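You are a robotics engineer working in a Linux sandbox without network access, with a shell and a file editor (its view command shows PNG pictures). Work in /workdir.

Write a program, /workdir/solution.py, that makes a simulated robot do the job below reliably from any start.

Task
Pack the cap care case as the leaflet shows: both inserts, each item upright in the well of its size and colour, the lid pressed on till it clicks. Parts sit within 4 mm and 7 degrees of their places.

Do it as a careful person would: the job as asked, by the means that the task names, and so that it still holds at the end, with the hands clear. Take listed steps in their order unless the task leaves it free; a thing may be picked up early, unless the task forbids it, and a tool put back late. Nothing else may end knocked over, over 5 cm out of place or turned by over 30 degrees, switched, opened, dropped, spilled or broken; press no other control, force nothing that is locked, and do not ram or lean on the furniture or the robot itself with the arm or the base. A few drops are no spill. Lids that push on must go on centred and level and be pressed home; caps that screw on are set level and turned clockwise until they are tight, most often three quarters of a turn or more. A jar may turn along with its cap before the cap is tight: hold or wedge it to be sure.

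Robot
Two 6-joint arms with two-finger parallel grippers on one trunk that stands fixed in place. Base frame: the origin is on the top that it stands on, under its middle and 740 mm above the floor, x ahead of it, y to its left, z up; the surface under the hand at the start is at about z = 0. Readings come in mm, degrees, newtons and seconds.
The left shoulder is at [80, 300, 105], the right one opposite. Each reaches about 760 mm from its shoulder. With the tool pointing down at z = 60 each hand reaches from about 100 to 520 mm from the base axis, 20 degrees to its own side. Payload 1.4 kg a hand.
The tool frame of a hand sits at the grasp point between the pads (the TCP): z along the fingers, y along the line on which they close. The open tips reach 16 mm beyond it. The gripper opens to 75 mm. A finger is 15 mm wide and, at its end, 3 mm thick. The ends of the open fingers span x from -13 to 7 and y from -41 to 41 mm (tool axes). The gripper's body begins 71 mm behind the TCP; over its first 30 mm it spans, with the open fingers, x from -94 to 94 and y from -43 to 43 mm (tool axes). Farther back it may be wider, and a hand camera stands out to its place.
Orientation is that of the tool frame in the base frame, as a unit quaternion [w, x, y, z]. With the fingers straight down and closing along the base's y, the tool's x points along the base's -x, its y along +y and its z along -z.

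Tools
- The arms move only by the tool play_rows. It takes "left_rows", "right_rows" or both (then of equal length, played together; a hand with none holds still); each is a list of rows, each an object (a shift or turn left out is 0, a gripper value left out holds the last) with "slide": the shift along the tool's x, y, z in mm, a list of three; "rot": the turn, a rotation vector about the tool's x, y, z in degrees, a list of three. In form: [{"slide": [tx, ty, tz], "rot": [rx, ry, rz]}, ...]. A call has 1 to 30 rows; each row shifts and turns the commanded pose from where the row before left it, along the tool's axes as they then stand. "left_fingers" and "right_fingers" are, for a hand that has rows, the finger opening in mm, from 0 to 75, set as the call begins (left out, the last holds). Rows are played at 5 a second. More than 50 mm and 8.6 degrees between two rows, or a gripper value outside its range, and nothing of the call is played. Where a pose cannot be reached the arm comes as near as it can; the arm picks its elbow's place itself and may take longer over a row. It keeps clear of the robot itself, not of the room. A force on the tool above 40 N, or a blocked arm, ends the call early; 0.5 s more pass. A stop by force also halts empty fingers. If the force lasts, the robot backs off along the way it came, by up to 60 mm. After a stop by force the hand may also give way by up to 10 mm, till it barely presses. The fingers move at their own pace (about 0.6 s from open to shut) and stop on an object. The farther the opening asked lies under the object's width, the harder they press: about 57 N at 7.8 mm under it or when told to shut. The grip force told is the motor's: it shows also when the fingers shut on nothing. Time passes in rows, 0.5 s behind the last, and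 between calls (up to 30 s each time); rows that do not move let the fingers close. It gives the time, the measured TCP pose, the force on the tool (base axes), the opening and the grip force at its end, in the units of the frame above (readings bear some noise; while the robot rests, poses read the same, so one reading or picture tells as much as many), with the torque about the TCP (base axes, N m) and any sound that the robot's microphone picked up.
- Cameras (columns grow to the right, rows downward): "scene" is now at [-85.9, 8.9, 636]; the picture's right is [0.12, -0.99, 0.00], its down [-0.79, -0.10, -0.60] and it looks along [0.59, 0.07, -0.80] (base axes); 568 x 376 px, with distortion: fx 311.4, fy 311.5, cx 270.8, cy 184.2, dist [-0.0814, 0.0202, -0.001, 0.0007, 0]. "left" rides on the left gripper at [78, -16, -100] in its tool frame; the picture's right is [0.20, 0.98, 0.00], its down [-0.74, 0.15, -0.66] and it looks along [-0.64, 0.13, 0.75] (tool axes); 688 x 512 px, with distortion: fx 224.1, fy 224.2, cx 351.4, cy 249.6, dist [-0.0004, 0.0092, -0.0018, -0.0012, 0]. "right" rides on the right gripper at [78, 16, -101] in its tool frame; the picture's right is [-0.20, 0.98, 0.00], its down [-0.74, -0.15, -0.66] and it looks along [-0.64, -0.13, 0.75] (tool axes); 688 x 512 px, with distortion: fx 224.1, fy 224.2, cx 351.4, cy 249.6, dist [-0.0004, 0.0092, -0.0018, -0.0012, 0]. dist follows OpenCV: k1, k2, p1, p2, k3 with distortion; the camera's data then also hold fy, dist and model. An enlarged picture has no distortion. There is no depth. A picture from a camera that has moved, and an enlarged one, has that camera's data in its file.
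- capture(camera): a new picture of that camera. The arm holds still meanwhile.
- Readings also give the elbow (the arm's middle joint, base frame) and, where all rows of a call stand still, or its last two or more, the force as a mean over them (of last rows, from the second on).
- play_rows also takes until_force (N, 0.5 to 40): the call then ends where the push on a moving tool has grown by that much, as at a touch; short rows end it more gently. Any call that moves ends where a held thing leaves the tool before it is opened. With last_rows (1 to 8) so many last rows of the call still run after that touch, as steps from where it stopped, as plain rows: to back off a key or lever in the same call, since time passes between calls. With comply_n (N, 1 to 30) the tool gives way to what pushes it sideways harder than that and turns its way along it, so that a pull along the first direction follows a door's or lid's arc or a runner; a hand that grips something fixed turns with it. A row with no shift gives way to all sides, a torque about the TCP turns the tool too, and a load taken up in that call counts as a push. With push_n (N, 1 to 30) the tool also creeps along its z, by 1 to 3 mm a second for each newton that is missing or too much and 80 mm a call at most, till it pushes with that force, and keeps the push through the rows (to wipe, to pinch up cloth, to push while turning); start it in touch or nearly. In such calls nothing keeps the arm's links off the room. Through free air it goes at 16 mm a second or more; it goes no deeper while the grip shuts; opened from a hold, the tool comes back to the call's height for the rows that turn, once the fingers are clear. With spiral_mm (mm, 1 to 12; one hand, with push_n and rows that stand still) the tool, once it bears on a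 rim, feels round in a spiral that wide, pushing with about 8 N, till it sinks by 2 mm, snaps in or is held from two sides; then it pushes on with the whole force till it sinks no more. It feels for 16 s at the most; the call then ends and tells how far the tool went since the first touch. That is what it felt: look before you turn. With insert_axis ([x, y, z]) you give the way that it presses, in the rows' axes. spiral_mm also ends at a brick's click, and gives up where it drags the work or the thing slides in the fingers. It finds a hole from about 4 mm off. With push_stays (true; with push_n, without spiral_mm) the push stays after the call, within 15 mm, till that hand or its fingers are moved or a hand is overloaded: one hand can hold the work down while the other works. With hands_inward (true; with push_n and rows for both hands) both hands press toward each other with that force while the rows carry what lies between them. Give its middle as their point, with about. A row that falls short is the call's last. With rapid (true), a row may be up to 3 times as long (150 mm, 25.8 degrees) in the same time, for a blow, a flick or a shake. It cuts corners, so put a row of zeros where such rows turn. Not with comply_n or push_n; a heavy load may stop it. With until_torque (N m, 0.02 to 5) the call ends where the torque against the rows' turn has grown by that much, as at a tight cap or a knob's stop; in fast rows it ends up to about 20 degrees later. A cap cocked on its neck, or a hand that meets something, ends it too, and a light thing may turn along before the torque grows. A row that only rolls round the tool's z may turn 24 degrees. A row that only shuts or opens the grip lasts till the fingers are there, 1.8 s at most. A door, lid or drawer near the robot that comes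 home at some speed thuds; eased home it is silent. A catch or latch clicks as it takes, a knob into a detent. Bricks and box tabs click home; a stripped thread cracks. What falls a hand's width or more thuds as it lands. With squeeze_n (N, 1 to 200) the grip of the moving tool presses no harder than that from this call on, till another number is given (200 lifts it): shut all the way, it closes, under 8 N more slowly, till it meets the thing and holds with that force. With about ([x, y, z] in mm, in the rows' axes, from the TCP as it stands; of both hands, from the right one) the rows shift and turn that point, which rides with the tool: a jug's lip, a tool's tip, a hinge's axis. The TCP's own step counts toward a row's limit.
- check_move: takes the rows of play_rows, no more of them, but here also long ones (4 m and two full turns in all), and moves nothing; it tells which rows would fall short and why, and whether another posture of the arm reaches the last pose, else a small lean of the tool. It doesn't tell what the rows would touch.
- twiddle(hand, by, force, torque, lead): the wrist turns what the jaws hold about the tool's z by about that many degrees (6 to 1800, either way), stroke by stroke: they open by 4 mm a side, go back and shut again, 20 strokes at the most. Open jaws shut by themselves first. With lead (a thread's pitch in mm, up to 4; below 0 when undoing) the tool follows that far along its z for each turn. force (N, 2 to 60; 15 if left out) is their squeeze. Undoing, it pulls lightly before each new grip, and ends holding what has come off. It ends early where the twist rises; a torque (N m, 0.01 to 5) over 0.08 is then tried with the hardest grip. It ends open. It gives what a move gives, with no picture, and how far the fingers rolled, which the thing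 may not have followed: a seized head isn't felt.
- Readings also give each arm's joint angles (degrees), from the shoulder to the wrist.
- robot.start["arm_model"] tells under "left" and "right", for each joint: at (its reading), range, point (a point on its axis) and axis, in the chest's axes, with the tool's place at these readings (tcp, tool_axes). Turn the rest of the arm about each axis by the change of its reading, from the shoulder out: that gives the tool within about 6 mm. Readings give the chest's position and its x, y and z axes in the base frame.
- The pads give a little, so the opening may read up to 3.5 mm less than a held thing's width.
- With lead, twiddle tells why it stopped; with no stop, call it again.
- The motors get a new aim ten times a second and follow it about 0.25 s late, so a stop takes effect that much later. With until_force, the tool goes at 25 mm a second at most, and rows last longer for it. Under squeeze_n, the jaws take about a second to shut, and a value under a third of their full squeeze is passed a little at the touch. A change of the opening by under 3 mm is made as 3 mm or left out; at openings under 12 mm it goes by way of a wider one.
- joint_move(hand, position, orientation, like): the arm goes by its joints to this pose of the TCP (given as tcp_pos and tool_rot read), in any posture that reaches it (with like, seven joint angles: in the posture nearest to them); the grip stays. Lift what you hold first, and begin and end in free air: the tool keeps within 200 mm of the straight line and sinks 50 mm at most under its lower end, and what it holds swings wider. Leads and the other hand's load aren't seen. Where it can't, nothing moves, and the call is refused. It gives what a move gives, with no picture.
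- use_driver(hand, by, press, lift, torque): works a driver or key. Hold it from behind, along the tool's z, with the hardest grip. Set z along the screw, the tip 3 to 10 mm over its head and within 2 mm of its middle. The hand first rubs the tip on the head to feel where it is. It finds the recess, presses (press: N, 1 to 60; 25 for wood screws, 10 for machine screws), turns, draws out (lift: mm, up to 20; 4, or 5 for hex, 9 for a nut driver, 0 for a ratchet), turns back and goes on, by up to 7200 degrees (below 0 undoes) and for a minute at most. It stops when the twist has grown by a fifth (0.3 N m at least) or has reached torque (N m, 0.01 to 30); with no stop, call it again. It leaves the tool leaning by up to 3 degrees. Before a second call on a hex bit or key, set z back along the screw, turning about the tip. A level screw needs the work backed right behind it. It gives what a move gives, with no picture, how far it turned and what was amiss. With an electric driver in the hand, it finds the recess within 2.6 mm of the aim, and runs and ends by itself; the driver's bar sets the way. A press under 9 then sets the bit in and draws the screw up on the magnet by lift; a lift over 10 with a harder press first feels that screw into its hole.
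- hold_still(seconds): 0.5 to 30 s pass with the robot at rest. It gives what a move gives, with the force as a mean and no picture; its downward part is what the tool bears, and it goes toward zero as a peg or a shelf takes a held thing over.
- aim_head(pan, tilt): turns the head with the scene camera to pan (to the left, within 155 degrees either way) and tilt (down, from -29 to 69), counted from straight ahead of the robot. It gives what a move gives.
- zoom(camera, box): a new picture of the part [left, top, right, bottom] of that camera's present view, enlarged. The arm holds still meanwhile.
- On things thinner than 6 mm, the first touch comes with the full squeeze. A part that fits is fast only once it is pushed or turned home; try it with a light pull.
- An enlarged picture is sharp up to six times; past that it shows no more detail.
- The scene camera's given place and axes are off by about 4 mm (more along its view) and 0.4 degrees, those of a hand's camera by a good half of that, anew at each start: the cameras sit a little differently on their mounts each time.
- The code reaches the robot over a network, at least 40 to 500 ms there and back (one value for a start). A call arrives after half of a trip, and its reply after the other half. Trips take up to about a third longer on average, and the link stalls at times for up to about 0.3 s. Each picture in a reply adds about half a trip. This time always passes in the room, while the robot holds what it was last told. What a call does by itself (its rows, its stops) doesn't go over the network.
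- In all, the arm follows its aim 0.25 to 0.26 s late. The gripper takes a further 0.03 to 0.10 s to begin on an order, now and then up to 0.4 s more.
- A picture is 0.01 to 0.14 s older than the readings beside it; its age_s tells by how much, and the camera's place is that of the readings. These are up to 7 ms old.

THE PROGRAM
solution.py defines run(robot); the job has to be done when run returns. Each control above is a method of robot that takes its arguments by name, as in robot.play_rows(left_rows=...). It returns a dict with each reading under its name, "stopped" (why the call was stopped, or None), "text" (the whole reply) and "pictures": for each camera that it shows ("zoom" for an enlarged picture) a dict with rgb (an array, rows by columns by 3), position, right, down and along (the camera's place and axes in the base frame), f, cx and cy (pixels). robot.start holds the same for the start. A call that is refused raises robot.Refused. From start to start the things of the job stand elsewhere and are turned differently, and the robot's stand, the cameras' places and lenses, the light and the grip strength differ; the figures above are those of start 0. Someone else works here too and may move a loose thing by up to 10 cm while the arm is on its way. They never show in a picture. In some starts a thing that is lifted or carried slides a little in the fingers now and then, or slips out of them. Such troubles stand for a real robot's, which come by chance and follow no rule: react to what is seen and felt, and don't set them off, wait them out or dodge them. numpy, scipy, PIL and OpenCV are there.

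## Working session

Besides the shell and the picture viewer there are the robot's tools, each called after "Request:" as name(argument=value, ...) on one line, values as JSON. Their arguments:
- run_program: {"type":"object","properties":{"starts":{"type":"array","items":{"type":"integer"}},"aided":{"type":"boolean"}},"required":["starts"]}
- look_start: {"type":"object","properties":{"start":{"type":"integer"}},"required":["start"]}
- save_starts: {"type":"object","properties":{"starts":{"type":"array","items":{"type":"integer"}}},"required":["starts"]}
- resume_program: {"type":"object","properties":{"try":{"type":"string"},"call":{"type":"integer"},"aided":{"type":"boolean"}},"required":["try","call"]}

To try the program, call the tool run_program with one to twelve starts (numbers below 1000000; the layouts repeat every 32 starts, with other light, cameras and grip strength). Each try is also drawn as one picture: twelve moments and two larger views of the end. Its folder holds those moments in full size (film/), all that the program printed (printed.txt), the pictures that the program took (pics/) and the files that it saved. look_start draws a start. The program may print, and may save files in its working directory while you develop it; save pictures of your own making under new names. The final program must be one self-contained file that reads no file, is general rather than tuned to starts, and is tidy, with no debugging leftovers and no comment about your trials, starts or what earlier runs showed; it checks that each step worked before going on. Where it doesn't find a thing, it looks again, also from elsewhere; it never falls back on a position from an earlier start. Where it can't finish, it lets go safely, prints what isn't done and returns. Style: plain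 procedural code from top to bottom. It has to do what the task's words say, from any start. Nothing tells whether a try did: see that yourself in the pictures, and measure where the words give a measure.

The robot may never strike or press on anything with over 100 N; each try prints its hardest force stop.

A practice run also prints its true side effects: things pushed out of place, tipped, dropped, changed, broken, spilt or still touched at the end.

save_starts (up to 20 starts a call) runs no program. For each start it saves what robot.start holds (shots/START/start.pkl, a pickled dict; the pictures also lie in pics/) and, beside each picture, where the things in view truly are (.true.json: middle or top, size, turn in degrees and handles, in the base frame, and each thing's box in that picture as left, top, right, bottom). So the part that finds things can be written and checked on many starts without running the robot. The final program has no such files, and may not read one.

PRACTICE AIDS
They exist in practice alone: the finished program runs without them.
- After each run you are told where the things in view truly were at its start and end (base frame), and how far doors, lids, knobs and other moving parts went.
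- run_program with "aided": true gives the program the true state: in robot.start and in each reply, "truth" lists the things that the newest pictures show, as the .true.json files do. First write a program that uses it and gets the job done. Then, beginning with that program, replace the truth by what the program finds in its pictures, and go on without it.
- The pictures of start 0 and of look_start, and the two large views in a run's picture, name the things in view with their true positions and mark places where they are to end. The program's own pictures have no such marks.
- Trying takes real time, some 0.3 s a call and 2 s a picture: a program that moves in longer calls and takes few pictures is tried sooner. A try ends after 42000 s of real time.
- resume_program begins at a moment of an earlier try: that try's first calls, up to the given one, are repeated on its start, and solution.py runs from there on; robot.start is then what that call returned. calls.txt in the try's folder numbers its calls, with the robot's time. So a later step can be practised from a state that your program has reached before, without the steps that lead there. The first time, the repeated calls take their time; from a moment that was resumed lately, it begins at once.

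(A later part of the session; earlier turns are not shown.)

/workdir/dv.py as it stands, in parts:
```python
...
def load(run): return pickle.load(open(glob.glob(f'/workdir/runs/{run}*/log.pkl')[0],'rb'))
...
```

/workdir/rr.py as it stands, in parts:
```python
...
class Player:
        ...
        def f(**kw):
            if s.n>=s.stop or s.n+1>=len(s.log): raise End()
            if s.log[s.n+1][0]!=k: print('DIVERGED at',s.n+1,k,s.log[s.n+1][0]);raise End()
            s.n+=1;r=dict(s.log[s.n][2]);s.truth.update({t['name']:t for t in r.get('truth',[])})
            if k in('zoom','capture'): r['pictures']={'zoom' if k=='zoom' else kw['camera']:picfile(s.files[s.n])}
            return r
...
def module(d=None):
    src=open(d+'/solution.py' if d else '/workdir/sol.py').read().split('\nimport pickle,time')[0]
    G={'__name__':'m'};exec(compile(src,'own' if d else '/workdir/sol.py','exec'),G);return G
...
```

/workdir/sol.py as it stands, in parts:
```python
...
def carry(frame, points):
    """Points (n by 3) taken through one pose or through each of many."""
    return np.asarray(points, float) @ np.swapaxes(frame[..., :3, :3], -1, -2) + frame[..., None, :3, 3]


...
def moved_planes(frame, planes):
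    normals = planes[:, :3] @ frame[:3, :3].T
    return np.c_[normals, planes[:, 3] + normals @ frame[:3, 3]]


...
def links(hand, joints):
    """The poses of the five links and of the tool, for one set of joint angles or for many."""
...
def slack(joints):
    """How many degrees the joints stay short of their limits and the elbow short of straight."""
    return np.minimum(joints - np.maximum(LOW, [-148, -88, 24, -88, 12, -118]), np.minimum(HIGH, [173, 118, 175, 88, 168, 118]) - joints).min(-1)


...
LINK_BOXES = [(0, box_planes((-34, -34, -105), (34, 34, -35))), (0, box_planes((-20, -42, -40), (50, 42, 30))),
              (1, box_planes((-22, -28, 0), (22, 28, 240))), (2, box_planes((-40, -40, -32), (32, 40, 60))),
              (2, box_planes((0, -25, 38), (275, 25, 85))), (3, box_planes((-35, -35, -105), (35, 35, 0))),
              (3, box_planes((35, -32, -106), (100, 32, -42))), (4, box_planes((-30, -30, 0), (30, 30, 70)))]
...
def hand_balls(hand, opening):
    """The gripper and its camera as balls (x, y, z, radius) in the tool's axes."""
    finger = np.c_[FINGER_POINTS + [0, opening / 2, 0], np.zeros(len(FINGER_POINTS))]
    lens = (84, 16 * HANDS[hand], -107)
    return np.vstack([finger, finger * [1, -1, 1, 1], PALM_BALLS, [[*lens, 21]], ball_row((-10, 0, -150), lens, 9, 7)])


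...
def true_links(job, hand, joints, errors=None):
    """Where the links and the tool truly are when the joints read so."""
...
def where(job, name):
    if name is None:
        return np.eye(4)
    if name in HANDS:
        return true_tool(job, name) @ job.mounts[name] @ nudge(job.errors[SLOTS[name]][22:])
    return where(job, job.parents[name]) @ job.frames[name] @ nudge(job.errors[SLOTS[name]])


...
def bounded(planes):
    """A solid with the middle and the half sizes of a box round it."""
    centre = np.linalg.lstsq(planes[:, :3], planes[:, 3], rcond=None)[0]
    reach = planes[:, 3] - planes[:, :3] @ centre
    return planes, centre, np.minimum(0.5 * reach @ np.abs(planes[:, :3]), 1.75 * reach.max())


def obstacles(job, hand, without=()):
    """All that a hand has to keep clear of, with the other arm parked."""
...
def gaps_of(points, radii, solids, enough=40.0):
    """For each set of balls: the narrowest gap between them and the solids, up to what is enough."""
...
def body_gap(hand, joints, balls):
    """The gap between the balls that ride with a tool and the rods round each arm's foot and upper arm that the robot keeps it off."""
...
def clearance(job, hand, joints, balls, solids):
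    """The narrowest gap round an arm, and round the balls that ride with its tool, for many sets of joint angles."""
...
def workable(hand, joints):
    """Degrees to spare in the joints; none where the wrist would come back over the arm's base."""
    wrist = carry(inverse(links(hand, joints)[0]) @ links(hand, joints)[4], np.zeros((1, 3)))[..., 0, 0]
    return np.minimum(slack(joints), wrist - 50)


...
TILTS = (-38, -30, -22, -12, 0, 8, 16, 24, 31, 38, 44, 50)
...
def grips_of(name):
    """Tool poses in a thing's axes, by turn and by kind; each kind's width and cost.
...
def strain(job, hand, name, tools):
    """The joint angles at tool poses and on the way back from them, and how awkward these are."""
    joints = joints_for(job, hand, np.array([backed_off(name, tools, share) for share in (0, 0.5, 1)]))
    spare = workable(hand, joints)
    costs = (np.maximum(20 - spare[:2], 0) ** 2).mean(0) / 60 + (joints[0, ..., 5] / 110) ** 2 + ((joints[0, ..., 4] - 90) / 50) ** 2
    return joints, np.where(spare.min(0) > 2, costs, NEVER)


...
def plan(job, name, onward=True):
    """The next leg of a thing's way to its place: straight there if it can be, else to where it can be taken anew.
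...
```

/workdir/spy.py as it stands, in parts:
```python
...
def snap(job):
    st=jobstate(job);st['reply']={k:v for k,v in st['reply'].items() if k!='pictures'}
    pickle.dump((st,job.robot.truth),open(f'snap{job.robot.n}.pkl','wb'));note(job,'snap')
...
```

```bash
cd /workdir && grep -n "snap" runs/039_start71/notes.txt | head -30; cat > t.py <<'E'
from rr import *
S=SimpleNamespace(**module())
st,T=pickle.load(open('runs/039_start71/snap407.pkl','rb'))
job=SimpleNamespace(robot=None,**st)
for J in ([112.9,56.7,39.7,74.8,129.4,-99.8],[107.8,34.6,64.6,66.5,107.2,-83.6],[107.7,34.,63.8,71.1,104.7,-97.1],[105.7,32.8,78.1,26.7,124.9,33.5]):
    print([f[:3,3] for f in S.links('left',np.array(J))][2:])
name='sweatband tape';g=S.grips_of(name);frame=S.where(job,name);print(frame[:3,3])
tools=frame@g.poses
J,c=S.strain(job,'right',name,tools)
sol=S.obstacles(job,'right',[name])
for t in range(24):
  for k in range(len(g.widths)):
    if S.slack(J[0,t,k])>2:
        balls=S.hand_balls('right',56)
        fr=S.true_links(job,'right',J[:,t,k])
        hard=S.gaps_of(S.carry(fr[-1],balls[:,:3]),balls[:,3],sol+[S.bounded(S.moved_planes(f[0],b)) for l,b in S.LINK_BOXES[:3] for f in [fr[l]]])
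        if k<12: print(t,k,S.TILTS[k%12],J[0,t,k],'work',S.workable('right',J[:,t,k]),'body',S.body_gap('right',J[:,t,k],balls),'clear',S.clearance(job,'right',J[:,t,k],balls,sol),hard)
E
OMP_NUM_THREADS=1 python t.py
```

```text
1:[47] snap
48:[89] snap
95:[130] snap
123:[156] snap
151:[180] snap
173:[200] snap
195:[220] snap
344:[332] snap
372:[356] snap
400:[382] snap
428:[407] snap
487:[422] snap
515:[448] snap
537:[468] snap
596:[484] snap
[array([-33.6,  78.3, 249.9]), array([-131. , -152.1,  282.3]), array([-135.4, -162.6,  209.1]), array([ -16.2, -237.7,  110.5])]
[array([  8.1, 138.2, 322.3]), array([ -68.8, -101.2,  342.4]), array([ -74.4, -118.6,  270.7]), array([   2.6, -176.2,  128. ])]
[array([  9. , 140.3, 323.9]), array([-67.2, -98.7, 350.1]), array([ -71.6, -112.3,  277.4]), array([  -1.5, -170.5,  131.5])]
[array([ 15.9, 143.1, 326.9]), array([-51.8, -97.9, 295.6]), array([ -65.3, -145.9,  240.9]), array([ -13. , -237.7,  105.2])]
[  -8.9 -229.8   -0. ]
0 0 -38 [ 43.1 -18.9 157.4  73.9  65.3  36.5] work [14.1  7.1  0.8] body [-33.7 -38.2 -42.3] clear [-33.7 -38.2 -42.3] [-36.2 -33.4 -31.9]
0 1 -30 [ 49.7 -30.  156.8  76.3  67.6  45.8] work [11.7  5.5 -0.1] body [-38.6 -41.5 -42.1] clear [-38.6 -41.5 -42.1] [-33.3 -31.6 -28.4]
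0 2 -22 [ 59.3 -39.5 155.8  77.8  71.1  57.6] work [10.2  4.8 -0.1] body [-40.4 -45.1 -41.8] clear [-40.4 -45.1 -41.8] [-33.7 -32.9 -26.9]
0 3 -12 [ 76.7 -47.7 154.1  78.4  78.1  76.8] work [9.6 5.  0.7] body [-38.6 -43.5 -35.9] clear [-73.1 -73.  -71.6] [-33.8 -28.8 -24.4]
0 4 0 [103.5 -49.1 151.7  79.   89.8 103.9] work [9.  4.7 0.7] body [-43.8 -42.1 -30.2] clear [-77.3 -76.5 -74.5] [-33.  -24.3 -16. ]
1 0 -38 [ 56.3 -11.9 152.8  72.   66.1  34.8] work [16.   9.4  3.2] body [-31.2 -33.9 -29.4] clear [-31.2 -33.9 -29.4] [-27.2 -23.  -18. ]
1 1 -30 [ 61.4 -22.1 153.   73.2  68.7  42.4] work [14.8  8.5  2.8] body [-35.1 -34.  -28.5] clear [-35.1 -34.  -28.5] [-27.1 -24.5 -18.1]
1 2 -22 [ 68.5 -31.3 152.8  74.3  72.4  51.6] work [13.7  8.1  2.8] body [-39.4 -34.1 -27.1] clear [-39.4 -34.1 -27.1] [-27.8 -22.6 -18. ]
1 3 -12 [ 81.3 -40.4 152.2  75.1  78.8  66.1] work [12.9  7.9  3.2] body [-38.3 -34.5 -26.2] clear [-51.9 -53.9 -54.1] [-24.8 -20.4 -15.8]
1 4 0 [102.7 -45.4 150.8  76.2  89.8  88.1] work [11.8  7.3  3.1] body [-40.7 -32.8 -26.1] clear [-66.6 -66.7 -65.3] [-22.3 -16.2 -11.3]
1 5 8 [118.6 -44.1 149.2  78.2  97.7 104.1] work [9.8 5.3 1.1] body [-37.8 -29.9 -23.2] clear [-46.5 -46.6 -45.5] [-22.4 -16.1  -8. ]
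2 0 -38 [ 67.8  -5.7 148.1  71.7  67.9  31.4] work [16.3 10.   4.1] body [-27.2 -22.9 -18.7] clear [-27.2 -22.9 -18.7] [-16.8 -16.7 -10.7]
2 1 -30 [ 71.7 -15.3 149.   72.   70.5  37.7] work [16.  10.   4.3] body [-26.7 -21.8 -16.5] clear [-26.7 -21.8 -16.5] [-19.1 -16.2 -11.2]
2 2 -22 [ 77.1 -24.3 149.6  72.3  73.9  45.2] work [15.7 10.   4.6] body [-27.9 -22.8 -15.1] clear [-27.9 -22.8 -15.1] [-20.4 -16.  -10.2]
2 3 -12 [ 86.8 -34.1 149.9  72.7  79.8  56.5] work [15.3 10.1  5.2] body [-30.2 -23.1 -15.9] clear [-30.3 -34.1 -35.8] [-20.6 -15.8 -11.3]
2 4 0 [103.9 -41.8 149.9  73.6  89.8  74.3] work [14.4  9.7  5.3] body [-30.9 -24.7 -17.8] clear [-54.2 -55.1 -54.5] [-20.4 -13.9  -8. ]
2 5 8 [118.2 -43.3 149.   75.4  97.9  88.6] work [12.6  8.   3.8] body [-31.9 -23.3 -17.1] clear [-44.7 -44.9 -43.9] [-17.1 -12.7  -4.2]
2 6 16 [133.  -41.1 147.9  78.1 105.6 103.9] work [9.9 5.2 0.9] body [-30.4 -21.5 -16. ] clear [-30.4 -21.5 -16. ] [-14.8 -10.4  -3.2]
3 0 -38 [ 78.2  -0.6 143.5  72.5  70.3  27.3] work [15.5  9.6  4. ] body [-26.9 -12.6 -10. ] clear [-26.9 -12.6 -10. ] [-5.2 -5.2 -5.1]
3 1 -30 [ 81.2  -9.7 145.   71.8  72.7  32.5] work [16.2 10.3  4.8] body [-21.7 -15.  -10.2] clear [-21.7 -15.  -10.2] [-6.7 -6.6 -6.6]
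3 2 -22 [ 85.4 -18.5 146.3  71.4  75.8  38.5] work [16.6 10.9  5.6] body [-21.7 -16.7 -10. ] clear [-21.7 -16.7 -10. ] [-7.9 -7.8 -7.4]
3 3 -12 [ 92.9 -28.7 147.6  71.1  80.9  47.5] work [16.9 11.6  6.6] body [-24.4 -18.  -10.4] clear [-24.4 -18.  -17.4] [-14.4 -12.3  -8.5]
3 4 0 [106.4 -38.6 148.8  71.3  89.8  61.8] work [16.7 11.8  7.3] body [-28.3 -21.8 -13.9] clear [-41.4 -43.1 -43.1] [-19.5 -13.9  -7.2]
3 5 8 [118.7 -42.5 148.8  72.8  97.6  74. ] work [15.2 10.6  6.3] body [-29.9 -23.2 -15.6] clear [-41.5 -42.  -41.1] [-19.2 -14.5  -4.5]
3 6 16 [133.1 -43.1 148.5  75.2 106.   88.4] work [12.8  8.2  4. ] body [-30.2 -24.  -16.7] clear [-30.2 -24.  -19.4] [-15.4 -11.3  -6.3]
3 7 24 [147.7 -40.  148.   78.7 113.6 104.2] work [9.3 4.6 0.2] body [-29.4 -23.8 -16.4] clear [-29.4 -23.8 -16.4] [-14.1 -10.1  -4.4]
4 0 -38 [ 88.    3.6 139.3  73.8  73.2  22.7] work [14.2  8.7  3.3] body [-24.   -5.9  -3.3] clear [-24.   -5.9  -3.3] [ 6.5 -0.8 -1.2]
4 1 -30 [ 90.4  -5.1 141.3  72.4  75.3  27. ] work [15.6 10.   4.6] body [-20.3  -6.1  -4.9] clear [-20.3  -6.1  -4.9] [ 5.2 -0.2 -3.1]
4 2 -22 [ 93.6 -13.8 143.2  71.2  77.9  31.8] work [16.8 11.2  5.9] body [-18.3 -10.1  -7. ] clear [-18.3 -10.1  -7. ] [ 4.2  0.8 -2.9]
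4 3 -12 [ 99.3 -24.4 145.4  70.1  82.3  38.9] work [17.9 12.5  7.5] body [-20.5 -15.4 -10. ] clear [-20.5 -15.4 -10. ] [-1.2 -0.8  1. ]
4 4 0 [109.8 -35.7 147.7  69.5  89.8  50.2] work [18.5 13.5  8.9] body [-28.7 -22.3 -14.9] clear [-28.9 -31.2 -31.8] [-11.8  -8.8  -4. ]
4 5 8 [120.  -41.7 148.6  70.4  96.8  60.2] work [17.6 12.9  8.6] body [-32.4 -25.8 -17.7] clear [-37.5 -38.1 -37.4] [-17.  -12.7  -4.5]
4 6 16 [133.  -45.  149.1  72.3 105.3  72.8] work [15.7 11.2  7.1] body [-34.8 -28.9 -19.8] clear [-34.8 -28.9 -23.7] [-19.7 -15.   -6.4]
4 7 24 [148.1 -44.8 149.4  75.6 114.2  88.3] work [12.4  7.9  3.8] body [-36.4 -30.6 -21. ] clear [-36.4 -30.6 -21. ] [-19.5 -15.4  -9.5]
4 8 31 [161.4 -41.2 149.5  79.4 120.7 103.5] work [ 8.6  3.8 -0.6] body [-36.4 -32.3 -21.2] clear [-36.4 -32.3 -21.2] [-21.4 -16.8 -10.8]
5 0 -38 [ 97.5   7.  135.6  75.2  76.4  18. ] work [12.8  7.5  2.3] body [-18.6  -5.7  -2.6] clear [-24.9 -24.9 -24.9] [14.2  6.9  1.5]
5 1 -30 [ 99.2  -1.6 138.   73.2  78.1  21.3] work [14.8  9.4  4.1] body [-18.   -7.1  -3.9] clear [-18.  -14.9 -14.9] [14.5  7.8  3.6]
5 2 -22 [101.6 -10.2 140.4  71.4  80.2  25.1] work [16.6 11.1  5.9] body [-17.5  -8.6  -5.1] clear [-17.5  -8.6  -5.1] [13.6  9.1  6.1]
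5 3 -12 [105.8 -20.9 143.4  69.5  83.7  30.5] work [18.5 13.1  8. ] body [-18.2 -10.5  -7.5] clear [-18.2 -10.5  -7.5] [11.6 11.1  9.8]
5 4 0 [113.8 -33.4 146.8  68.1  89.8  39.2] work [19.9 14.9 10.2] body [-20.  -15.9 -11.7] clear [-20.  -20.1 -21.1] [-2.5 -2.2  3. ]
5 5 8 [121.7 -41.  148.4  68.4  95.7  46.9] work [19.6 14.9 10.6] body [-25.5 -21.1 -14.8] clear [-32.9 -33.7 -33.1] [-11.6  -7.6  -3. ]
5 6 16 [132.8 -46.9 149.7  69.6 103.5  57.2] work [18.4 14.  10. ] body [-31.5 -25.3 -16.7] clear [-31.5 -29.2 -28. ] [-19.6 -14.5  -6.5]
5 7 24 [147.3 -49.8 150.7  72.4 112.9  71.1] work [15.6 11.5  7.6] body [-36.2 -28.1 -18.3] clear [-36.2 -28.1 -18.3] [-26.  -20.6  -9.7]
5 8 31 [162.  -48.6 151.4  76.4 121.3  86.8] work [11.   7.3  3.3] body [-37.  -32.1 -20.8] clear [-37.  -32.1 -20.8] [-29.5 -24.8 -14.7]
6 0 -38 [106.7   9.5 132.6  76.5  79.9  13.3] work [11.5  6.4  1.4] body [-16.7  -7.5  -1.8] clear [-26.9 -26.9 -26.9] [12.4  9.   5.6]
6 1 -30 [107.9   1.1 135.3  74.   81.1  15.7] work [14.   8.7  3.5] body [-17.2  -8.4  -0.4] clear [-17.2 -16.1 -16.2] [8.8 8.6 8.4]
6 2 -22 [109.6  -7.4 138.2  71.8  82.7  18.4] work [16.2 10.9  5.7] body [-17.8  -9.5  -0. ] clear [-17.8  -9.5  -1.5] [12.9 12.7 12.4]
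6 3 -12 [112.5 -18.3 141.7  69.2  85.3  22.3] work [18.8 13.4  8.3] body [-18.4 -10.7  -1. ] clear [-18.4 -10.7  -1. ] [ 9.4 17.5 17.4]
6 4 0 [118.1 -31.6 146.   67.   89.9  28.5] work [21.  15.9 11.2] body [-19.1 -12.2  -3.8] clear [-19.1 -12.2 -11.3] [7.6 7.6 9.4]
6 5 8 [123.9 -40.4 148.2  66.8  94.3  34.1] work [21.2 16.5 12.1] body [-19.6 -12.9  -6.5] clear [-28.  -28.9 -28.5] [-3.6 -3.1  3.9]
6 6 16 [132.4 -48.4 150.2  67.4 100.7  41.8] work [20.6 16.4 12.4] body [-20.3 -13.8  -8.6] clear [-33.8 -33.3 -31.9] [-15.1 -10.   -4.7]
6 7 24 [144.9 -54.6 152.   69.3 109.5  52.9] work [18.7 14.9 11.2] body [-22.5 -15.5  -9.9] clear [-22.5 -15.5 -12.7] [-21.3 -14.4  -9.8]
6 8 31 [159.9 -56.8 153.1  72.9 119.2  67.3] work [13.  11.3  7.8] body [-28.4 -20.  -11.5] clear [-28.4 -20.  -11.5] [-30.5 -14.7 -10.3]
7 0 -38 [115.7  11.2 130.5  77.5  83.5   8.5] work [10.5  5.5  0.6] body [-17.   -7.6   3.2] clear [-18.4 -18.4 -18.4] [13.2  9.1  5.1]
7 1 -30 [116.5   2.9 133.4  74.7  84.3  10. ] work [13.3  8.1  3. ] body [-17.6  -8.2   4.9] clear [-17.6  -8.2  -8. ] [7.3 6.2 5. ]
7 2 -22 [117.5  -5.6 136.5  72.1  85.3  11.7] work [15.9 10.6  5.5] body [-18.8  -8.6   6.2] clear [-18.8  -8.6   6.1] [0.4 2.3 4.1]
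7 3 -12 [119.3 -16.6 140.5  69.1  87.   14.2] work [18.9 13.5  8.5] body [-19.9  -9.7   5.4] clear [-19.9  -9.7   5.4] [0.4 0.2 1.6]
7 4 0 [122.7 -30.3 145.4  66.3  89.9  18.1] work [21.7 16.6 11.8] body [-20.2 -12.8   2.2] clear [-20.2 -12.8  -2.6] [-7.5  5.3  5.1]
7 5 8 [126.4 -39.9 148.1  65.6  92.8  21.6] work [22.4 17.6 13.2] body [-20.  -13.2   1.5] clear [-23.1 -24.1 -23.7] [-4.4  0.6  9.1]
7 6 16 [131.9 -49.5 150.6  65.7  97.1  26.5] work [22.3 18.1 14.2] body [-19.8 -13.6   0.4] clear [-37.3 -36.7 -35.1] [-5.2 -4.9  2.8]
7 7 24 [140.8 -58.5 152.9  66.8 103.8  34. ] work [17.6 17.4 14.3] body [-20.2 -13.7  -3.1] clear [-32.3 -31.  -29.1] [-18.8  -8.3  -2.6]
7 8 31 [153.7 -64.7 154.6  69.4 113.   44.8] work [2.3 2.1 1.8] body [-21.8 -15.4  -5.4] clear [-21.8 -15.4  -5.4] [-28.1 -12.9  -5.4]
8 0 -38 [124.7  12.1 129.2  78.1  87.2   3.7] work [9.9 5.  0.2] body [-16.8  -5.6   5. ] clear [-16.8  -5.6   0.1] [12.8  8.4  4.1]
8 1 -30 [125.    3.9 132.3  75.1  87.6   4.4] work [12.9  7.7  2.7] body [-18.2  -5.9   2.9] clear [-18.2  -5.9   2.9] [6.4 4.9 3.4]
8 2 -22 [125.4  -4.6 135.6  72.3  88.    5.1] work [15.7 10.4  5.3] body [-19.3  -7.1   0.2] clear [-19.3  -7.1   0.2] [-1.2  0.2  1.7]
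8 3 -12 [126.1 -15.6 139.8  69.1  88.7   6.2] work [18.9 13.6  8.5] body [-19.8 -10.1  -4.1] clear [-19.8 -10.1  -4.1] [-12.5  -7.3  -2. ]
8 4 0 [127.5 -29.7 145.   65.9  89.9   7.9] work [22.1 17.  12.2] body [-22.2 -17.  -10. ] clear [-22.2 -17.  -10. ] [-16.2 -16.4  -9. ]
8 5 8 [129.  -39.7 148.   65.   91.2   9.4] work [23.  18.3 13.8] body [-22.9 -19.6 -13. ] clear [-22.9 -19.6 -19. ] [-19.7 -14.4 -13.8]
8 6 16 [131.3 -50.1 150.9  64.7  93.   11.5] work [23.3 19.1 15.2] body [-20.1 -20.  -15. ] clear [-39.9 -39.2 -37.5] [-25.7 -13.9 -12.1]
8 7 24 [135.4 -61.  153.5  65.3  96.2  14.7] work [14.6 14.4 14.2] body [-17.8 -17.5 -15.2] clear [-50.9 -49.1 -46.9] [-22.2 -22.4  -9.9]
8 8 31 [142.  -70.5 155.6  66.7 101.2  19.8] work [-4.9 -5.1 -5.2] body [-22.7 -12.3 -12.7] clear [-43.5 -42.  -40.2] [-21.6 -17.8 -18. ]
8 9 38 [156.7 -78.7 157.2  70.3 111.8  31. ] work [-22.3 -22.5 -22.7] body [-29.  -18.2  -7. ] clear [-29.  -18.2  -7. ] [-26.9 -18.5 -11.3]
9 0 -38 [133.6  12.2 129.   78.2  91.   -1. ] work [9.8 4.9 0.1] body [-15.2  -3.   -1.1] clear [-15.2  -3.   -1.1] [11.5  7.   2.6]
9 1 -30 [133.5   4.  132.1  75.2  90.9  -1.2] work [12.8  7.7  2.7] body [-16.3  -7.6  -4.2] clear [-16.3  -7.6  -4.2] [4.8 3.3 1.7]
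9 2 -22 [133.2  -4.5 135.4  72.4  90.7  -1.4] work [15.6 10.4  5.3] body [-17.8 -13.3  -8.2] clear [-17.8 -13.3  -8.2] [-3.1 -1.7 -0.3]
9 3 -12 [132.9 -15.5 139.7  69.1  90.4  -1.8] work [18.9 13.6  8.5] body [-28.7 -21.8 -14.6] clear [-28.7 -21.8 -14.6] [-14.9  -9.7  -4.5]
9 4 0 [132.3 -29.6 144.9  65.8  90.   -2.3] work [22.2 17.  12.2] body [-43.  -34.2 -24.4] clear [-43.  -34.2 -24.4] [-31.7 -21.9 -12.1]
9 5 8 [131.7 -39.7 148.   64.9  89.5  -2.8] work [23.1 18.4 13.9] body [-48.3 -41.9 -31.1] clear [-48.3 -41.9 -31.1] [-39.5 -30.1 -17.4]
9 6 16 [130.7 -50.3 150.9  64.5  88.7  -3.5] work [23.5 19.3 15.4] body [-44.5 -48.6 -38.3] clear [-44.5 -48.6 -39. ] [-32.  -38.7 -23.4]
9 7 24 [129.1 -61.4 153.6  65.   87.5  -4.7] work [14.  13.8 13.7] body [-43.7 -49.3 -46. ] clear [-67.  -65.  -62.4] [-25.9 -38.5 -30. ]
9 8 31 [126.5 -71.6 155.8  66.2  85.5  -6.6] work [-6.3 -6.4 -6.6] body [-46.9 -46.  -52.9] clear [-88.  -85.8 -83.1] [-28.6 -31.1 -35.9]
9 9 38 [120.  -82.1 157.6  68.5  80.7 -11.1] work [-25.7 -25.8 -25.8] body [-46.6 -47.  -53.6] clear [-111.5 -110.3 -108.6] [-25.  -28.5 -41.9]
10 0 -38 [142.6  11.5 129.7  77.8  94.8  -5.8] work [10.2  5.3  0.4] body [-9.7 -6.5 -4.3] clear [-9.7 -6.5 -4.3] [9.2 5.  0.7]
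10 1 -30 [141.9   3.3 132.8  74.9  94.2  -6.8] work [13.1  7.9  2.9] body [-13.9 -10.9  -7.2] clear [-13.9 -10.9  -7.2] [ 2.6  1.3 -0.1]
10 2 -22 [141.1  -5.2 135.9  72.2  93.5  -8. ] work [15.8 10.5  5.4] body [-21.2 -16.3 -10.8] clear [-21.2 -16.3 -10.8] [-5.1 -3.5 -1.9]
10 3 -12 [139.7 -16.2 140.1  69.1  92.2  -9.8] work [18.9 13.6  8.5] body [-31.4 -24.1 -16.4] clear [-31.4 -24.1 -16.4] [-16.5 -11.1  -5.7]
10 4 0 [137.1 -30.  145.1  66.1  90.  -12.5] work [21.9 16.8 12. ] body [-42.7 -34.1 -24.3] clear [-42.7 -34.1 -24.3] [-32.5 -22.6 -12.7]
10 5 8 [134.4 -39.8 148.   65.3  87.8 -15. ] work [22.7 18.  13.5] body [-43.1 -38.1 -28.4] clear [-43.1 -38.1 -28.4] [-32.9 -30.1 -17.3]
10 6 16 [130.2 -49.8 150.8  65.2  84.5 -18.6] work [22.8 18.6 14.7] body [-36.5 -37.9 -30.8] clear [-41.7 -40.9 -39.3] [-28.5 -28.3 -22.8]
10 7 24 [123.2 -59.8 153.3  66.   79.3 -24.1] work [16.  15.9 15.2] body [-27.8 -32.  -29.6] clear [-76.8 -74.7 -71.9] [-22.4 -22.2 -21.9]
10 8 31 [112.6 -67.6 155.2  68.2  71.6 -32.5] work [-1.4 -1.5 -1.6] body [-24.5 -22.5 -24. ] clear [-109.5 -106.5 -103.1] [-24.1 -19.  -18.9]
10 9 38 [ 93.5 -71.9 156.5  73.6  58.8 -49.2] work [-15.2 -15.2 -15.2] body [-28.  -17.3 -14.4] clear [-133.  -129.4 -125.3] [-28.4 -19.3 -19.1]
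10 10 44 [ 67.7 -67.1 157.4  84.5  46.2 -79. ] work [-21.3 -21.1 -21. ] body [-25.4 -20.9 -13.3] clear [-108.8 -104.9 -100.4] [-27.  -24.7 -15.6]
11 0 -38 [151.6  10.  131.4  77.   98.6 -10.5] work [11.  6.  1.] body [-8.2 -6.5 -3.9] clear [-8.2 -6.5 -3.9] [ 5.9  2.2 -1.6]
11 1 -30 [150.5   1.7 134.2  74.4  97.5 -12.4] work [13.6  8.4  3.3] body [-12.5  -9.2  -5.2] clear [-12.5  -9.2  -5.2] [-0.2 -1.1 -1.9]
11 2 -22 [149.   -6.7 137.2  71.9  96.1 -14.6] work [16.1 10.8  5.6] body [-16.8 -12.1  -6.7] clear [-16.8 -12.1  -6.7] [-7.3 -5.2 -3. ]
11 3 -12 [146.5 -17.6 141.   69.2  93.9 -17.8] work [18.8 13.5  8.5] body [-21.1 -15.2  -8.5] clear [-21.1 -15.2  -8.5] [-17.3 -11.5  -5.6]
11 4 0 [141.8 -31.1 145.6  66.6  90.  -22.8] work [21.4 16.3 11.5] body [-21.7 -16.7  -9.7] clear [-21.7 -16.7  -9.7] [-13.4 -13.2 -10.6]
11 5 8 [136.9 -40.2 148.1  66.2  86.2 -27.4] work [21.8 17.1 12.7] body [-17.7 -14.4  -8.1] clear [-17.7 -14.4  -8.1] [-20.5  -7.5  -7.3]
11 6 16 [129.6 -48.9 150.4  66.5  80.7 -33.8] work [21.5 17.2 13.2] body [-12.5  -9.8  -4.8] clear [-40.7 -40.  -38.4] [-15.  -14.7  -1.8]
11 7 24 [118.5 -56.4 152.5  68.2  72.6 -43.3] work [19.8 16.1 12.5] body [-20.  -13.6  -6. ] clear [-78.4 -76.4 -73.6] [-21.3  -8.   -7.2]
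11 8 31 [104.1 -60.3 153.9  71.5  63.  -56.4] work [8.  7.9 7.9] body [-25.1 -17.5  -7.7] clear [-105.6 -102.8  -99.3] [-31.8 -12.6  -6.8]
11 9 38 [ 85.2 -59.  155.   78.   52.4 -76.7] work [1.2 1.2 1.2] body [-29.  -21.4 -15. ] clear [-108.3 -105.4 -101.7] [-31.4 -18.7 -10. ]
11 10 44 [ 67.7 -52.4 156.2  85.7  46.2 -99.9] work [ 0.8 -2.2 -6.3] body [-31.3 -29.2 -24.7] clear [-77.6 -76.4 -74.1] [-33.3 -24.8 -12.3]
12 0 -38 [160.7   7.8 133.9  75.8 102.2 -15.2] work [12.2  7.   1.9] body [-5.5 -3.4 -1.1] clear [-5.5 -3.4 -1.1] [ 1.5 -1.4 -4.4]
12 1 -30 [159.1  -0.7 136.5  73.6 100.6 -18. ] work [13.9  9.1  3.9] body [-6.6 -3.3 -1.3] clear [-6.6 -3.3 -1.3] [-3.8 -3.8 -3.8]
12 2 -22 [157.   -9.2 139.1  71.5  98.7 -21.2] work [16.  11.1  5.9] body [-6.8 -2.5 -2.4] clear [-6.8 -2.5 -2.4] [-8.3 -6.6 -3.7]
12 3 -12 [153.2 -19.9 142.4  69.3  95.6 -25.9] work [18.7 13.3  8.3] body [-5.1 -2.3 -4.2] clear [-5.1 -2.3 -4.2] [-1.2 -1.1 -0.9]
12 4 0 [146.3 -32.7 146.3  67.5  90.1 -33.3] work [20.5 15.4 10.7] body [-11.4 -10.   -7.8] clear [-11.4 -10.   -7.8] [-5.4  2.1  6.5]
12 5 8 [139.2 -40.8 148.2  67.6  84.8 -40.1] work [20.4 15.7 11.3] body [-18.  -15.4 -11.1] clear [-18.  -15.4 -11.1] [-8.1 -4.3 -0. ]
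12 6 16 [129.2 -47.6 150.   68.6  77.5 -49.2] work [19.4 15.1 11. ] body [-23.6 -19.9 -13.3] clear [-38.3 -37.8 -36.3] [-18.3 -13.1  -6.3]
12 7 24 [115.4 -51.8 151.4  71.1  68.2 -62. ] work [16.9 12.8  9. ] body [-27.5 -22.1 -14.7] clear [-72.2 -70.7 -68.3] [-23.5 -20.4  -9.6]
12 8 31 [100.4 -51.9 152.3  75.1  59.3 -77.4] work [12.9  8.7  4.8] body [-30.4 -27.8 -17.8] clear [-87.5 -85.9 -83.3] [-27.5 -20.3 -13.3]
12 9 38 [ 84.5 -47.6 153.1  80.8  51.9 -96.6] work [ 7.2  2.6 -1.7] body [-35.1 -33.2 -26.9] clear [-76.9 -76.5 -74.8] [-32.2 -21.  -14.5]
12 10 44 [  72.1  -40.7  154.    85.8   48.4 -114.1] work [ 2.2 -3.  -7.8] body [-37.8 -34.1 -34.4] clear [-47.5 -49.7 -50.1] [-34.3 -26.8 -15.4]
13 0 -38 [170.    4.7 137.3  74.4 105.6 -19.9] work [3.  3.  2.9] body [-7.8  1.9 -1.9] clear [-7.8  1.9 -1.9] [-4.  -4.9 -4.8]
13 1 -30 [167.9  -3.9 139.5  72.7 103.7 -23.6] work [5.1 5.2 4.5] body [-8.5 -1.5 -3.6] clear [-8.5 -1.5 -3.6] [ 1.3  1.4 -0.8]
13 2 -22 [165.  -12.5 141.7  71.2 101.2 -27.9] work [8.  8.1 6. ] body [-8.6 -5.6 -5.7] clear [-8.6 -5.6 -5.7] [8.  5.1 2.2]
13 3 -12 [159.9 -23.1 144.3  69.7  97.2 -34.2] work [13.1 12.9  7.9] body [-14.1 -11.6  -8.8] clear [-14.1 -11.6  -8.8] [5.5 5.2 6.7]
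13 4 0 [150.4 -34.8 147.2  68.7  90.1 -44.2] work [19.3 14.3  9.6] body [-24.8 -20.  -13.9] clear [-24.8 -20.  -13.9] [-7.3 -4.5 -1.1]
13 5 8 [141.2 -41.4 148.4  69.4  83.5 -53.1] work [18.6 13.9  9.5] body [-30.8 -24.8 -17.2] clear [-30.8 -24.8 -17.2] [-14.6 -10.5  -4.4]
13 6 16 [128.9 -45.8 149.4  71.1  75.3 -64.8] work [16.9 12.4  8.3] body [-36.3 -29.  -19.7] clear [-36.3 -34.4 -33.1] [-20.3 -15.4  -6.4]
13 7 24 [113.9 -46.8 150.1  74.3  66.1 -79.8] work [13.7  9.3  5.1] body [-41.9 -31.7 -21.4] clear [-60.4 -59.8 -58.1] [-23.5 -18.9  -9.6]
13 8 31 [100.  -44.  150.5  78.4  58.8 -95.5] work [9.6 5.  0.6] body [-45.  -34.9 -23. ] clear [-63.7 -63.9 -62.7] [-25.1 -20.7 -13.4]
13 9 38 [  87.2  -38.1  150.9   82.9   53.9 -112.1] work [ 5.1  0.  -4.7] body [-39.6 -36.8 -27.1] clear [-45.3 -47.7 -48.2] [-26.  -22.3 -18. ]
14 3 -12 [166.3 -27.1 146.4  70.4  98.6 -42.7] work [6.7 6.7 6.7] body [-23.7 -16.8  -8.9] clear [-23.7 -16.8  -8.9] [-7.5 -6.6 -2.7]
14 4 0 [154.1 -37.5 148.2  70.4  90.2 -55.5] work [17.6 12.7  8.1] body [-28.5 -21.6 -13.7] clear [-28.5 -21.6 -13.7] [-15.6 -12.4  -4.1]
14 5 8 [142.6 -42.2 148.6  71.7  82.6 -66.7] work [16.3 11.7  7.4] body [-30.  -24.1 -16.7] clear [-30.  -24.1 -16.7] [-18.2 -14.   -4.6]
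14 6 16 [128.7 -43.9 148.8  74.   74.1 -80.5] work [14.   9.5  5.2] body [-32.7 -26.4 -19.4] clear [-32.7 -30.1 -29. ] [-17.8 -13.4  -6.6]
14 7 24 [113.8 -41.9 148.7  77.5  65.9 -96.4] work [10.5  5.8  1.4] body [-33.4 -27.9 -20.3] clear [-45.6 -46.1 -45.2] [-17.1 -12.4  -6.7]
14 8 31 [ 101.7  -37.1  148.5   81.2   60.5 -110.9] work [ 6.8  1.8 -2.8] body [-33.  -27.6 -20.8] clear [-39.1 -41.1 -41.4] [-17.1 -12.1  -8.6]
15 4 0 [157.  -40.6 149.3  72.4  90.2 -67.6] work [15.6 10.8  6.3] body [-29.1 -22.6 -14.9] clear [-29.1 -22.6 -14.9] [-17.2 -14.   -9.1]
15 5 8 [143.5 -43.  148.8  74.2  82.1 -81. ] work [13.8  9.2  4.9] body [-31.1 -23.1 -15.9] clear [-31.1 -23.1 -15.9] [-16.5 -14.2  -4.7]
15 6 16 [128.7 -41.9 148.2  76.9  74.  -96.2] work [11.1  6.4  2.1] body [-31.1 -22.6 -16.3] clear [-31.1 -25.2 -24.5] [-14.7  -9.8  -3.1]
15 7 24 [ 114.8  -37.4  147.4   80.4   67.4 -111.6] work [ 6.4  2.7 -1.8] body [-29.3 -21.3 -15.4] clear [-30.1 -31.6 -31.6] [-16.5  -9.1  -4.6]
16 4 0 [158.9 -44.1 150.3  74.8  90.2 -80.7] work [13.2  8.5  4.2] body [-35.4 -28.  -21. ] clear [-35.4 -28.  -21. ] [-21.4 -13.9  -9.7]
16 5 8 [143.5 -43.8 149.1  76.9  82.1 -96.1] work [11.1  6.5  2.3] body [-34.3 -26.  -20.2] clear [-34.3 -26.  -20.2] [-17.6 -12.7  -6.3]
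16 6 16 [ 128.9  -40.1  147.7   79.7   75.  -111.6] work [ 6.4  3.6 -0.9] body [-30.6 -23.9 -18.5] clear [-30.6 -23.9 -19.8] [-19.1 -12.3  -5.5]
17 4 0 [159.  -47.7 151.2  77.6  90.2 -95.6] work [10.4  6.   1.9] body [-40.3 -37.1 -29. ] clear [-40.3 -37.1 -29. ] [-26.6 -22.8 -13.9]
17 5 8 [ 142.6  -44.6  149.3   79.6   82.6 -112.2] work [ 5.8  3.9 -0.3] body [-39.1 -33.2 -24.7] clear [-39.1 -33.2 -24.7] [-25.8 -17.1  -9.5]
18 0 -38 [-132.4  -23.7  159.3   75.8  115.7  -35.1] work [12.2  5.1 -1.3] body [-37.2 -42.4 -39.5] clear [-37.2 -42.4 -39.5] [-37.9 -39.5 -30.4]
18 1 -30 [-140.   -35.3  158.3   78.7  113.6  -45.4] work [ 8.   3.2 -2.3] body [-41.6 -42.5 -45.8] clear [-41.6 -42.5 -45.8] [-42.5 -33.7 -31.9]
18 4 0 [ 156.7  -51.3  152.    80.4   90.2 -112.9] work [ 5.1  3.4 -0.5] body [-41.9 -43.4 -31.7] clear [-41.9 -43.4 -31.7] [-32.7 -26.2 -18.7]
19 0 -38 [-112.5  -30.7  162.9   81.3  113.3  -30.4] work [ 6.7 -0.6 -6.9] body [-37.2 -43.5 -54.1] clear [-37.2 -43.5 -54.1] [-41.4 -46.4 -42.4]
19 1 -30 [-122.3  -43.7  161.1   85.5  112.8  -42.6] work [ 2.5 -3.3 -8.5] body [-35.7 -49.7 -45.6] clear [-35.7 -49.7 -45.6] [-45.5 -47.4 -35.7]
22 0 -38 [  1.9 -32.7 164.4  84.7  71.6  26.6] work [  3.3  -3.9 -10.2] body [-47.9 -40.9 -48.5] clear [-47.9 -40.9 -48.5] [-54.1 -44.5 -42.4]
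23 0 -38 [ 26.3 -26.3 161.3  78.2  66.3  35. ] work [ 9.8  2.6 -3.7] body [-36.1 -51.8 -46.9] clear [-36.1 -51.8 -46.9] [-37.9 -42.8 -33.2]
23 1 -30 [ 35.  -38.6 160.   81.7  67.7  46.2] work [ 6.3  0.3 -5.1] body [-43.  -52.2 -40.6] clear [-43.  -52.2 -40.6] [-43.7 -39.7 -28.3]
23 2 -22 [ 48.7 -48.7 158.1  83.3  70.4  62.2] work [ 4.7 -0.2 -4.6] body [-48.  -44.4 -41. ] clear [-48.  -44.4 -41. ] [-48.  -34.8 -27. ]
23 3 -12 [ 74.4 -55.8 155.5  82.5  77.8  89.8] work [ 0.4  0.4 -2.3] body [-47.4 -42.3 -44.9] clear [-93.7 -91.6 -88.6] [-39.  -26.4 -23.1]
```

```bash
cd /workdir && cat > t.py <<'E'
from rr import *
S=SimpleNamespace(**module())
st,T=pickle.load(open('runs/039_start71/snap407.pkl','rb'))
job=SimpleNamespace(robot=None,**st)
name='sweatband tape';g=S.grips_of(name);frame=S.where(job,name);print(frame[:3,3])
print({n:S.where(job,n)[:2,3].round().tolist() for n in job.frames if not job.parents[n]})
tools=frame@g.poses
J,c=S.strain(job,'left',name,tools)
sol=S.obstacles(job,'left',[name])
for t in range(24):
  for k in range(12):
    if c[t,k]<1000:
        balls=S.hand_balls('left',56)
        cl=S.clearance(job,'left',J[:,t,k],balls,sol)
        if cl.min()>-3: print(t,S.TILTS[k%12],J[0,t,k].round(),'c',c[t,k].round(1),'body',S.body_gap('left',J[:,t,k],balls).min().round(),'clear',cl.min().round(),'wrist',S.links('left',J[0,t,k])[3][:3,3].round())
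E
OMP_NUM_THREADS=1 python t.py; python - <<'E'
import pickle,numpy as np,sys
sys.path.insert(0,'/workdir')
from rr import *
S=SimpleNamespace(**module())
import glob
for f in glob.glob('runs/038*/chk.pkl'):
    o=pickle.load(open(f,'rb'))
    print(f,len(o))
    print([x[4] for x in o if x[1]=='stand'][:3])
E
```

```text
[  -8.9 -229.8   -0. ]
{'care case': [235.0, 140.0], 'case lid': [459.0, 570.0], 'leaflet': [467.0, 45.0], 'lint refill': [192.0, -304.0], 'sweatband tape': [-9.0, -230.0], 'suede eraser': [389.0, -18.0], 'teal fabric pen': [258.0, -252.0], 'purple fabric pen': [261.0, -207.0], 'red fabric pen': [267.0, -117.0], 'black fabric pen': [264.0, -162.0], 'pen rack': [262.0, -184.0]}
10 -38 [ 113.   57.   50.   65.  129. -100.] c 1.5 body 11.0 clear 10.0 wrist [-132. -153.  238.]
10 -30 [ 111.   57.   44.   70.  121. -101.] c 1.7 body 9.0 clear 3.0 wrist [-118. -161.  256.]
18 50 [100.  29.  97.   1.  99.   7.] c 0.0 body -1.0 clear -1.0 wrist [ -7. -75. 240.]
19 44 [102.  34.  85.  18. 110.  21.] c 0.2 body -1.0 clear -1.0 wrist [ -28. -101.  260.]
19 50 [103.  31.  93.   7. 113.  19.] c 0.2 body -1.0 clear -1.0 wrist [-30. -82. 244.]
20 50 [106.  35.  85.  18. 125.  34.] c 0.6 body 1.0 clear 1.0 wrist [-54. -98. 251.]
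runs/038_start32/chk.pkl 540
['every row is in reach', 'every row is in reach', 'every row is in reach']
runs/038_start43/chk.pkl 540
['every row is in reach', 'every row is in reach', 'every row is in reach']
```

```bash
cd /workdir && ls runs/039_start71/ runs/039_start71/film | head -60 | tr '\n' ' '; ls shots/7/pics; ls runs/*.png 2>/dev/null | tail -3
```

```text
runs/039_start71/: calls.txt film film.png job.pkl log.pkl notes.txt pics printed.txt snap130.pkl snap156.pkl snap180.pkl snap200.pkl snap220.pkl snap332.pkl snap356.pkl snap382.pkl snap407.pkl snap422.pkl snap448.pkl snap468.pkl snap47.pkl snap484.pkl snap89.pkl solution.py weak62_care.pkl weak66_care.pkl weak70_care.pkl weak74_care.pkl weak78_care.pkl weak82_care.pkl  runs/039_start71/film: 00_0s.png 01_42s.png 02_68s.png 03_122s.png 04_169s.png 05_217s.png 06_301s.png 07_375s.png 08_522s.png 09_723s.png 10_803s.png 11_913s.png 000_left.json
000_left.png
000_left.true.json
000_right.json
000_right.png
000_right.true.json
000_scene.json
000_scene.png
000_scene.true.json
```

View /workdir/runs/039_start71/film.png

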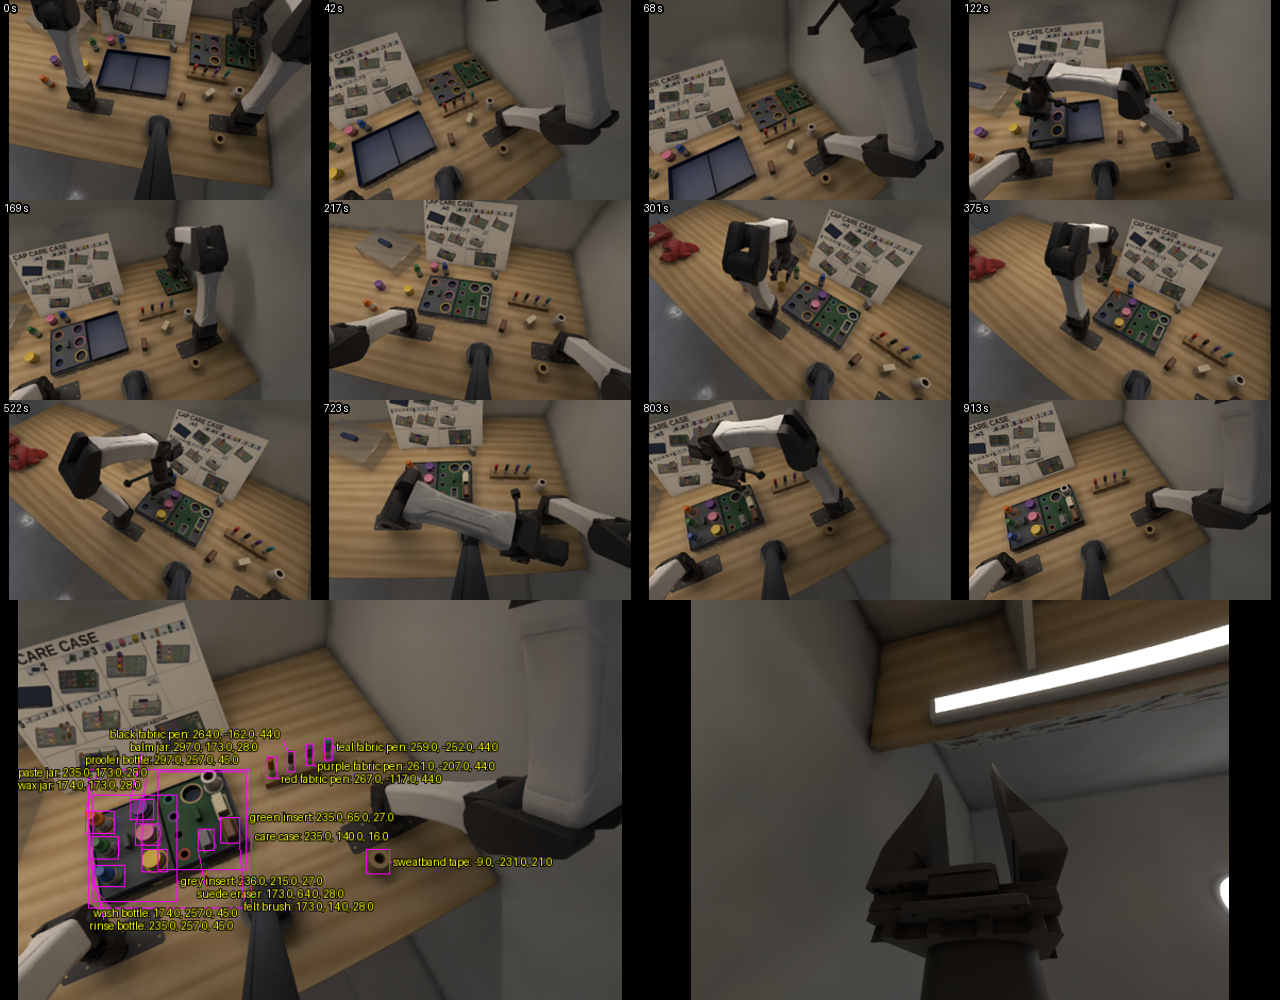

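```bash
cd /workdir && grep -n "snap" runs/037_start89/notes.txt | tr '\n' ' '; grep -n "lint" runs/037_start89/notes.txt | cut -c1-170 | head; cat > t.py <<'E'
from rr import *
S=SimpleNamespace(**module())
fs=sorted(glob.glob('runs/037_start89/snap*.pkl'),key=lambda f:int(re.findall(r'snap(\d+)',f)[0]))
for f in fs:
    st,T=pickle.load(open(f,'rb'))
    if 'suede eraser' in st['packed']: break
print(f,st['packed'])
job=SimpleNamespace(robot=None,**{'mishaps':[],'alarms':[],'last_seen':{},**st});job.mishaps=[]
name='lint refill';g=S.grips_of(name);frame=S.where(job,name);print(frame[:3,3],T[name]['centre'])
print({n:S.where(job,n)[:2,3].round().tolist() for n in job.frames if not job.parents[n]})
tools=frame@g.poses
hand='right'
J,c=S.strain(job,hand,name,tools)
sol=S.obstacles(job,hand,[name])
for t in range(24):
  for k in range(24):
    if c[t,k]<1000:
        balls=S.hand_balls(hand,50)
        cl=S.clearance(job,hand,J[:,t,k],balls,sol)
        if cl.min()>-4: print(t,S.TILTS[k%12],k//12,J[0,t,k].round(),'c',c[t,k].round(1),'body',S.body_gap(hand,J[:,t,k],balls).round(),'clear',cl.min().round())
leg=S.plan(job,name);print(leg and (leg.hand,leg.cost,leg.start,leg.parent))
E
OMP_NUM_THREADS=1 python t.py
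```

```text
1:[58] snap 32:[84] snap 79:[120] snap 102:[138] snap 128:[158] snap 157:[180] snap 180:[198] snap 202:[215] snap 230:[236] snap 255:[255] snap 281:[275] snap 304:[293] snap 327:[310] snap 502:[421] snap 524:[438] snap 553:[460] snap 588:[486] snap 610:[503] snap 663:[557] snap 666:[568] TEXT heard: snap 328:[310] PLAN lint refill right  tilt -12 lean 0 w 34 cost 2.1 green insert [51.5 61.1 -0. ] 1s None [ 137.4 -363.5    0. ]
330:[312]   check right lint refill 0.91/1.0 [-3.4  1.5  0.  -0.   0.  -0. ] cam 0.8
331:[314]   check right lint refill 0.91/1.0 [-0.   0.4  0.   0.   0.  -0. ] cam 0.7
334:[316]   check right lint refill 0.90/0.9 [ 0.1  0.2  0.   0.  -0.   0. ] cam 0.6
343:[321] PLAN lint refill right  tilt -0 lean 0 w 34 cost 4.8 green insert [51.5 61.1 -0. ] 0s None [ 134.1 -361.4    0. ]
345:[323]   check right lint refill 0.93/0.6 [ 0.2 -0.2 -0.  -0.  -0.   0. ] cam 0.9
348:[325]   check right lint refill 0.90/0.5 [ 0.1 -0.1 -0.  -0.  -0.   0. ] cam 0.8
357:[330] PLAN lint refill right  tilt -30 lean 0 w 34 cost 5.6 green insert [51.5 61.1 -0. ] 0s None [ 134.4 -361.7    0. ]
359:[332]   check right lint refill 0.95/1.0 [ 0.   0.1  0.   0.  -0.  -0. ] cam 1.3
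362:[334]   check right lint refill 0.93/1.0 [ 0.  0.  0.  0. -0. -0.] cam 0.8
runs/037_start89/snap310.pkl ['grey insert', 'green insert', 'balm jar', 'paste jar', 'wax jar', 'proofer bottle', 'rinse bottle', 'wash bottle', 'stain soap', 'felt brush', 'sweatband tape', 'suede eraser']Traceback (most recent call last):
  File "/workdir/t.py", line 9, in <module>
    name='lint refill';g=S.grips_of(name);frame=S.where(job,name);print(frame[:3,3],T[name]['centre'])
                                                                                    ~^^^^^^
KeyError: 'lint refill'
```

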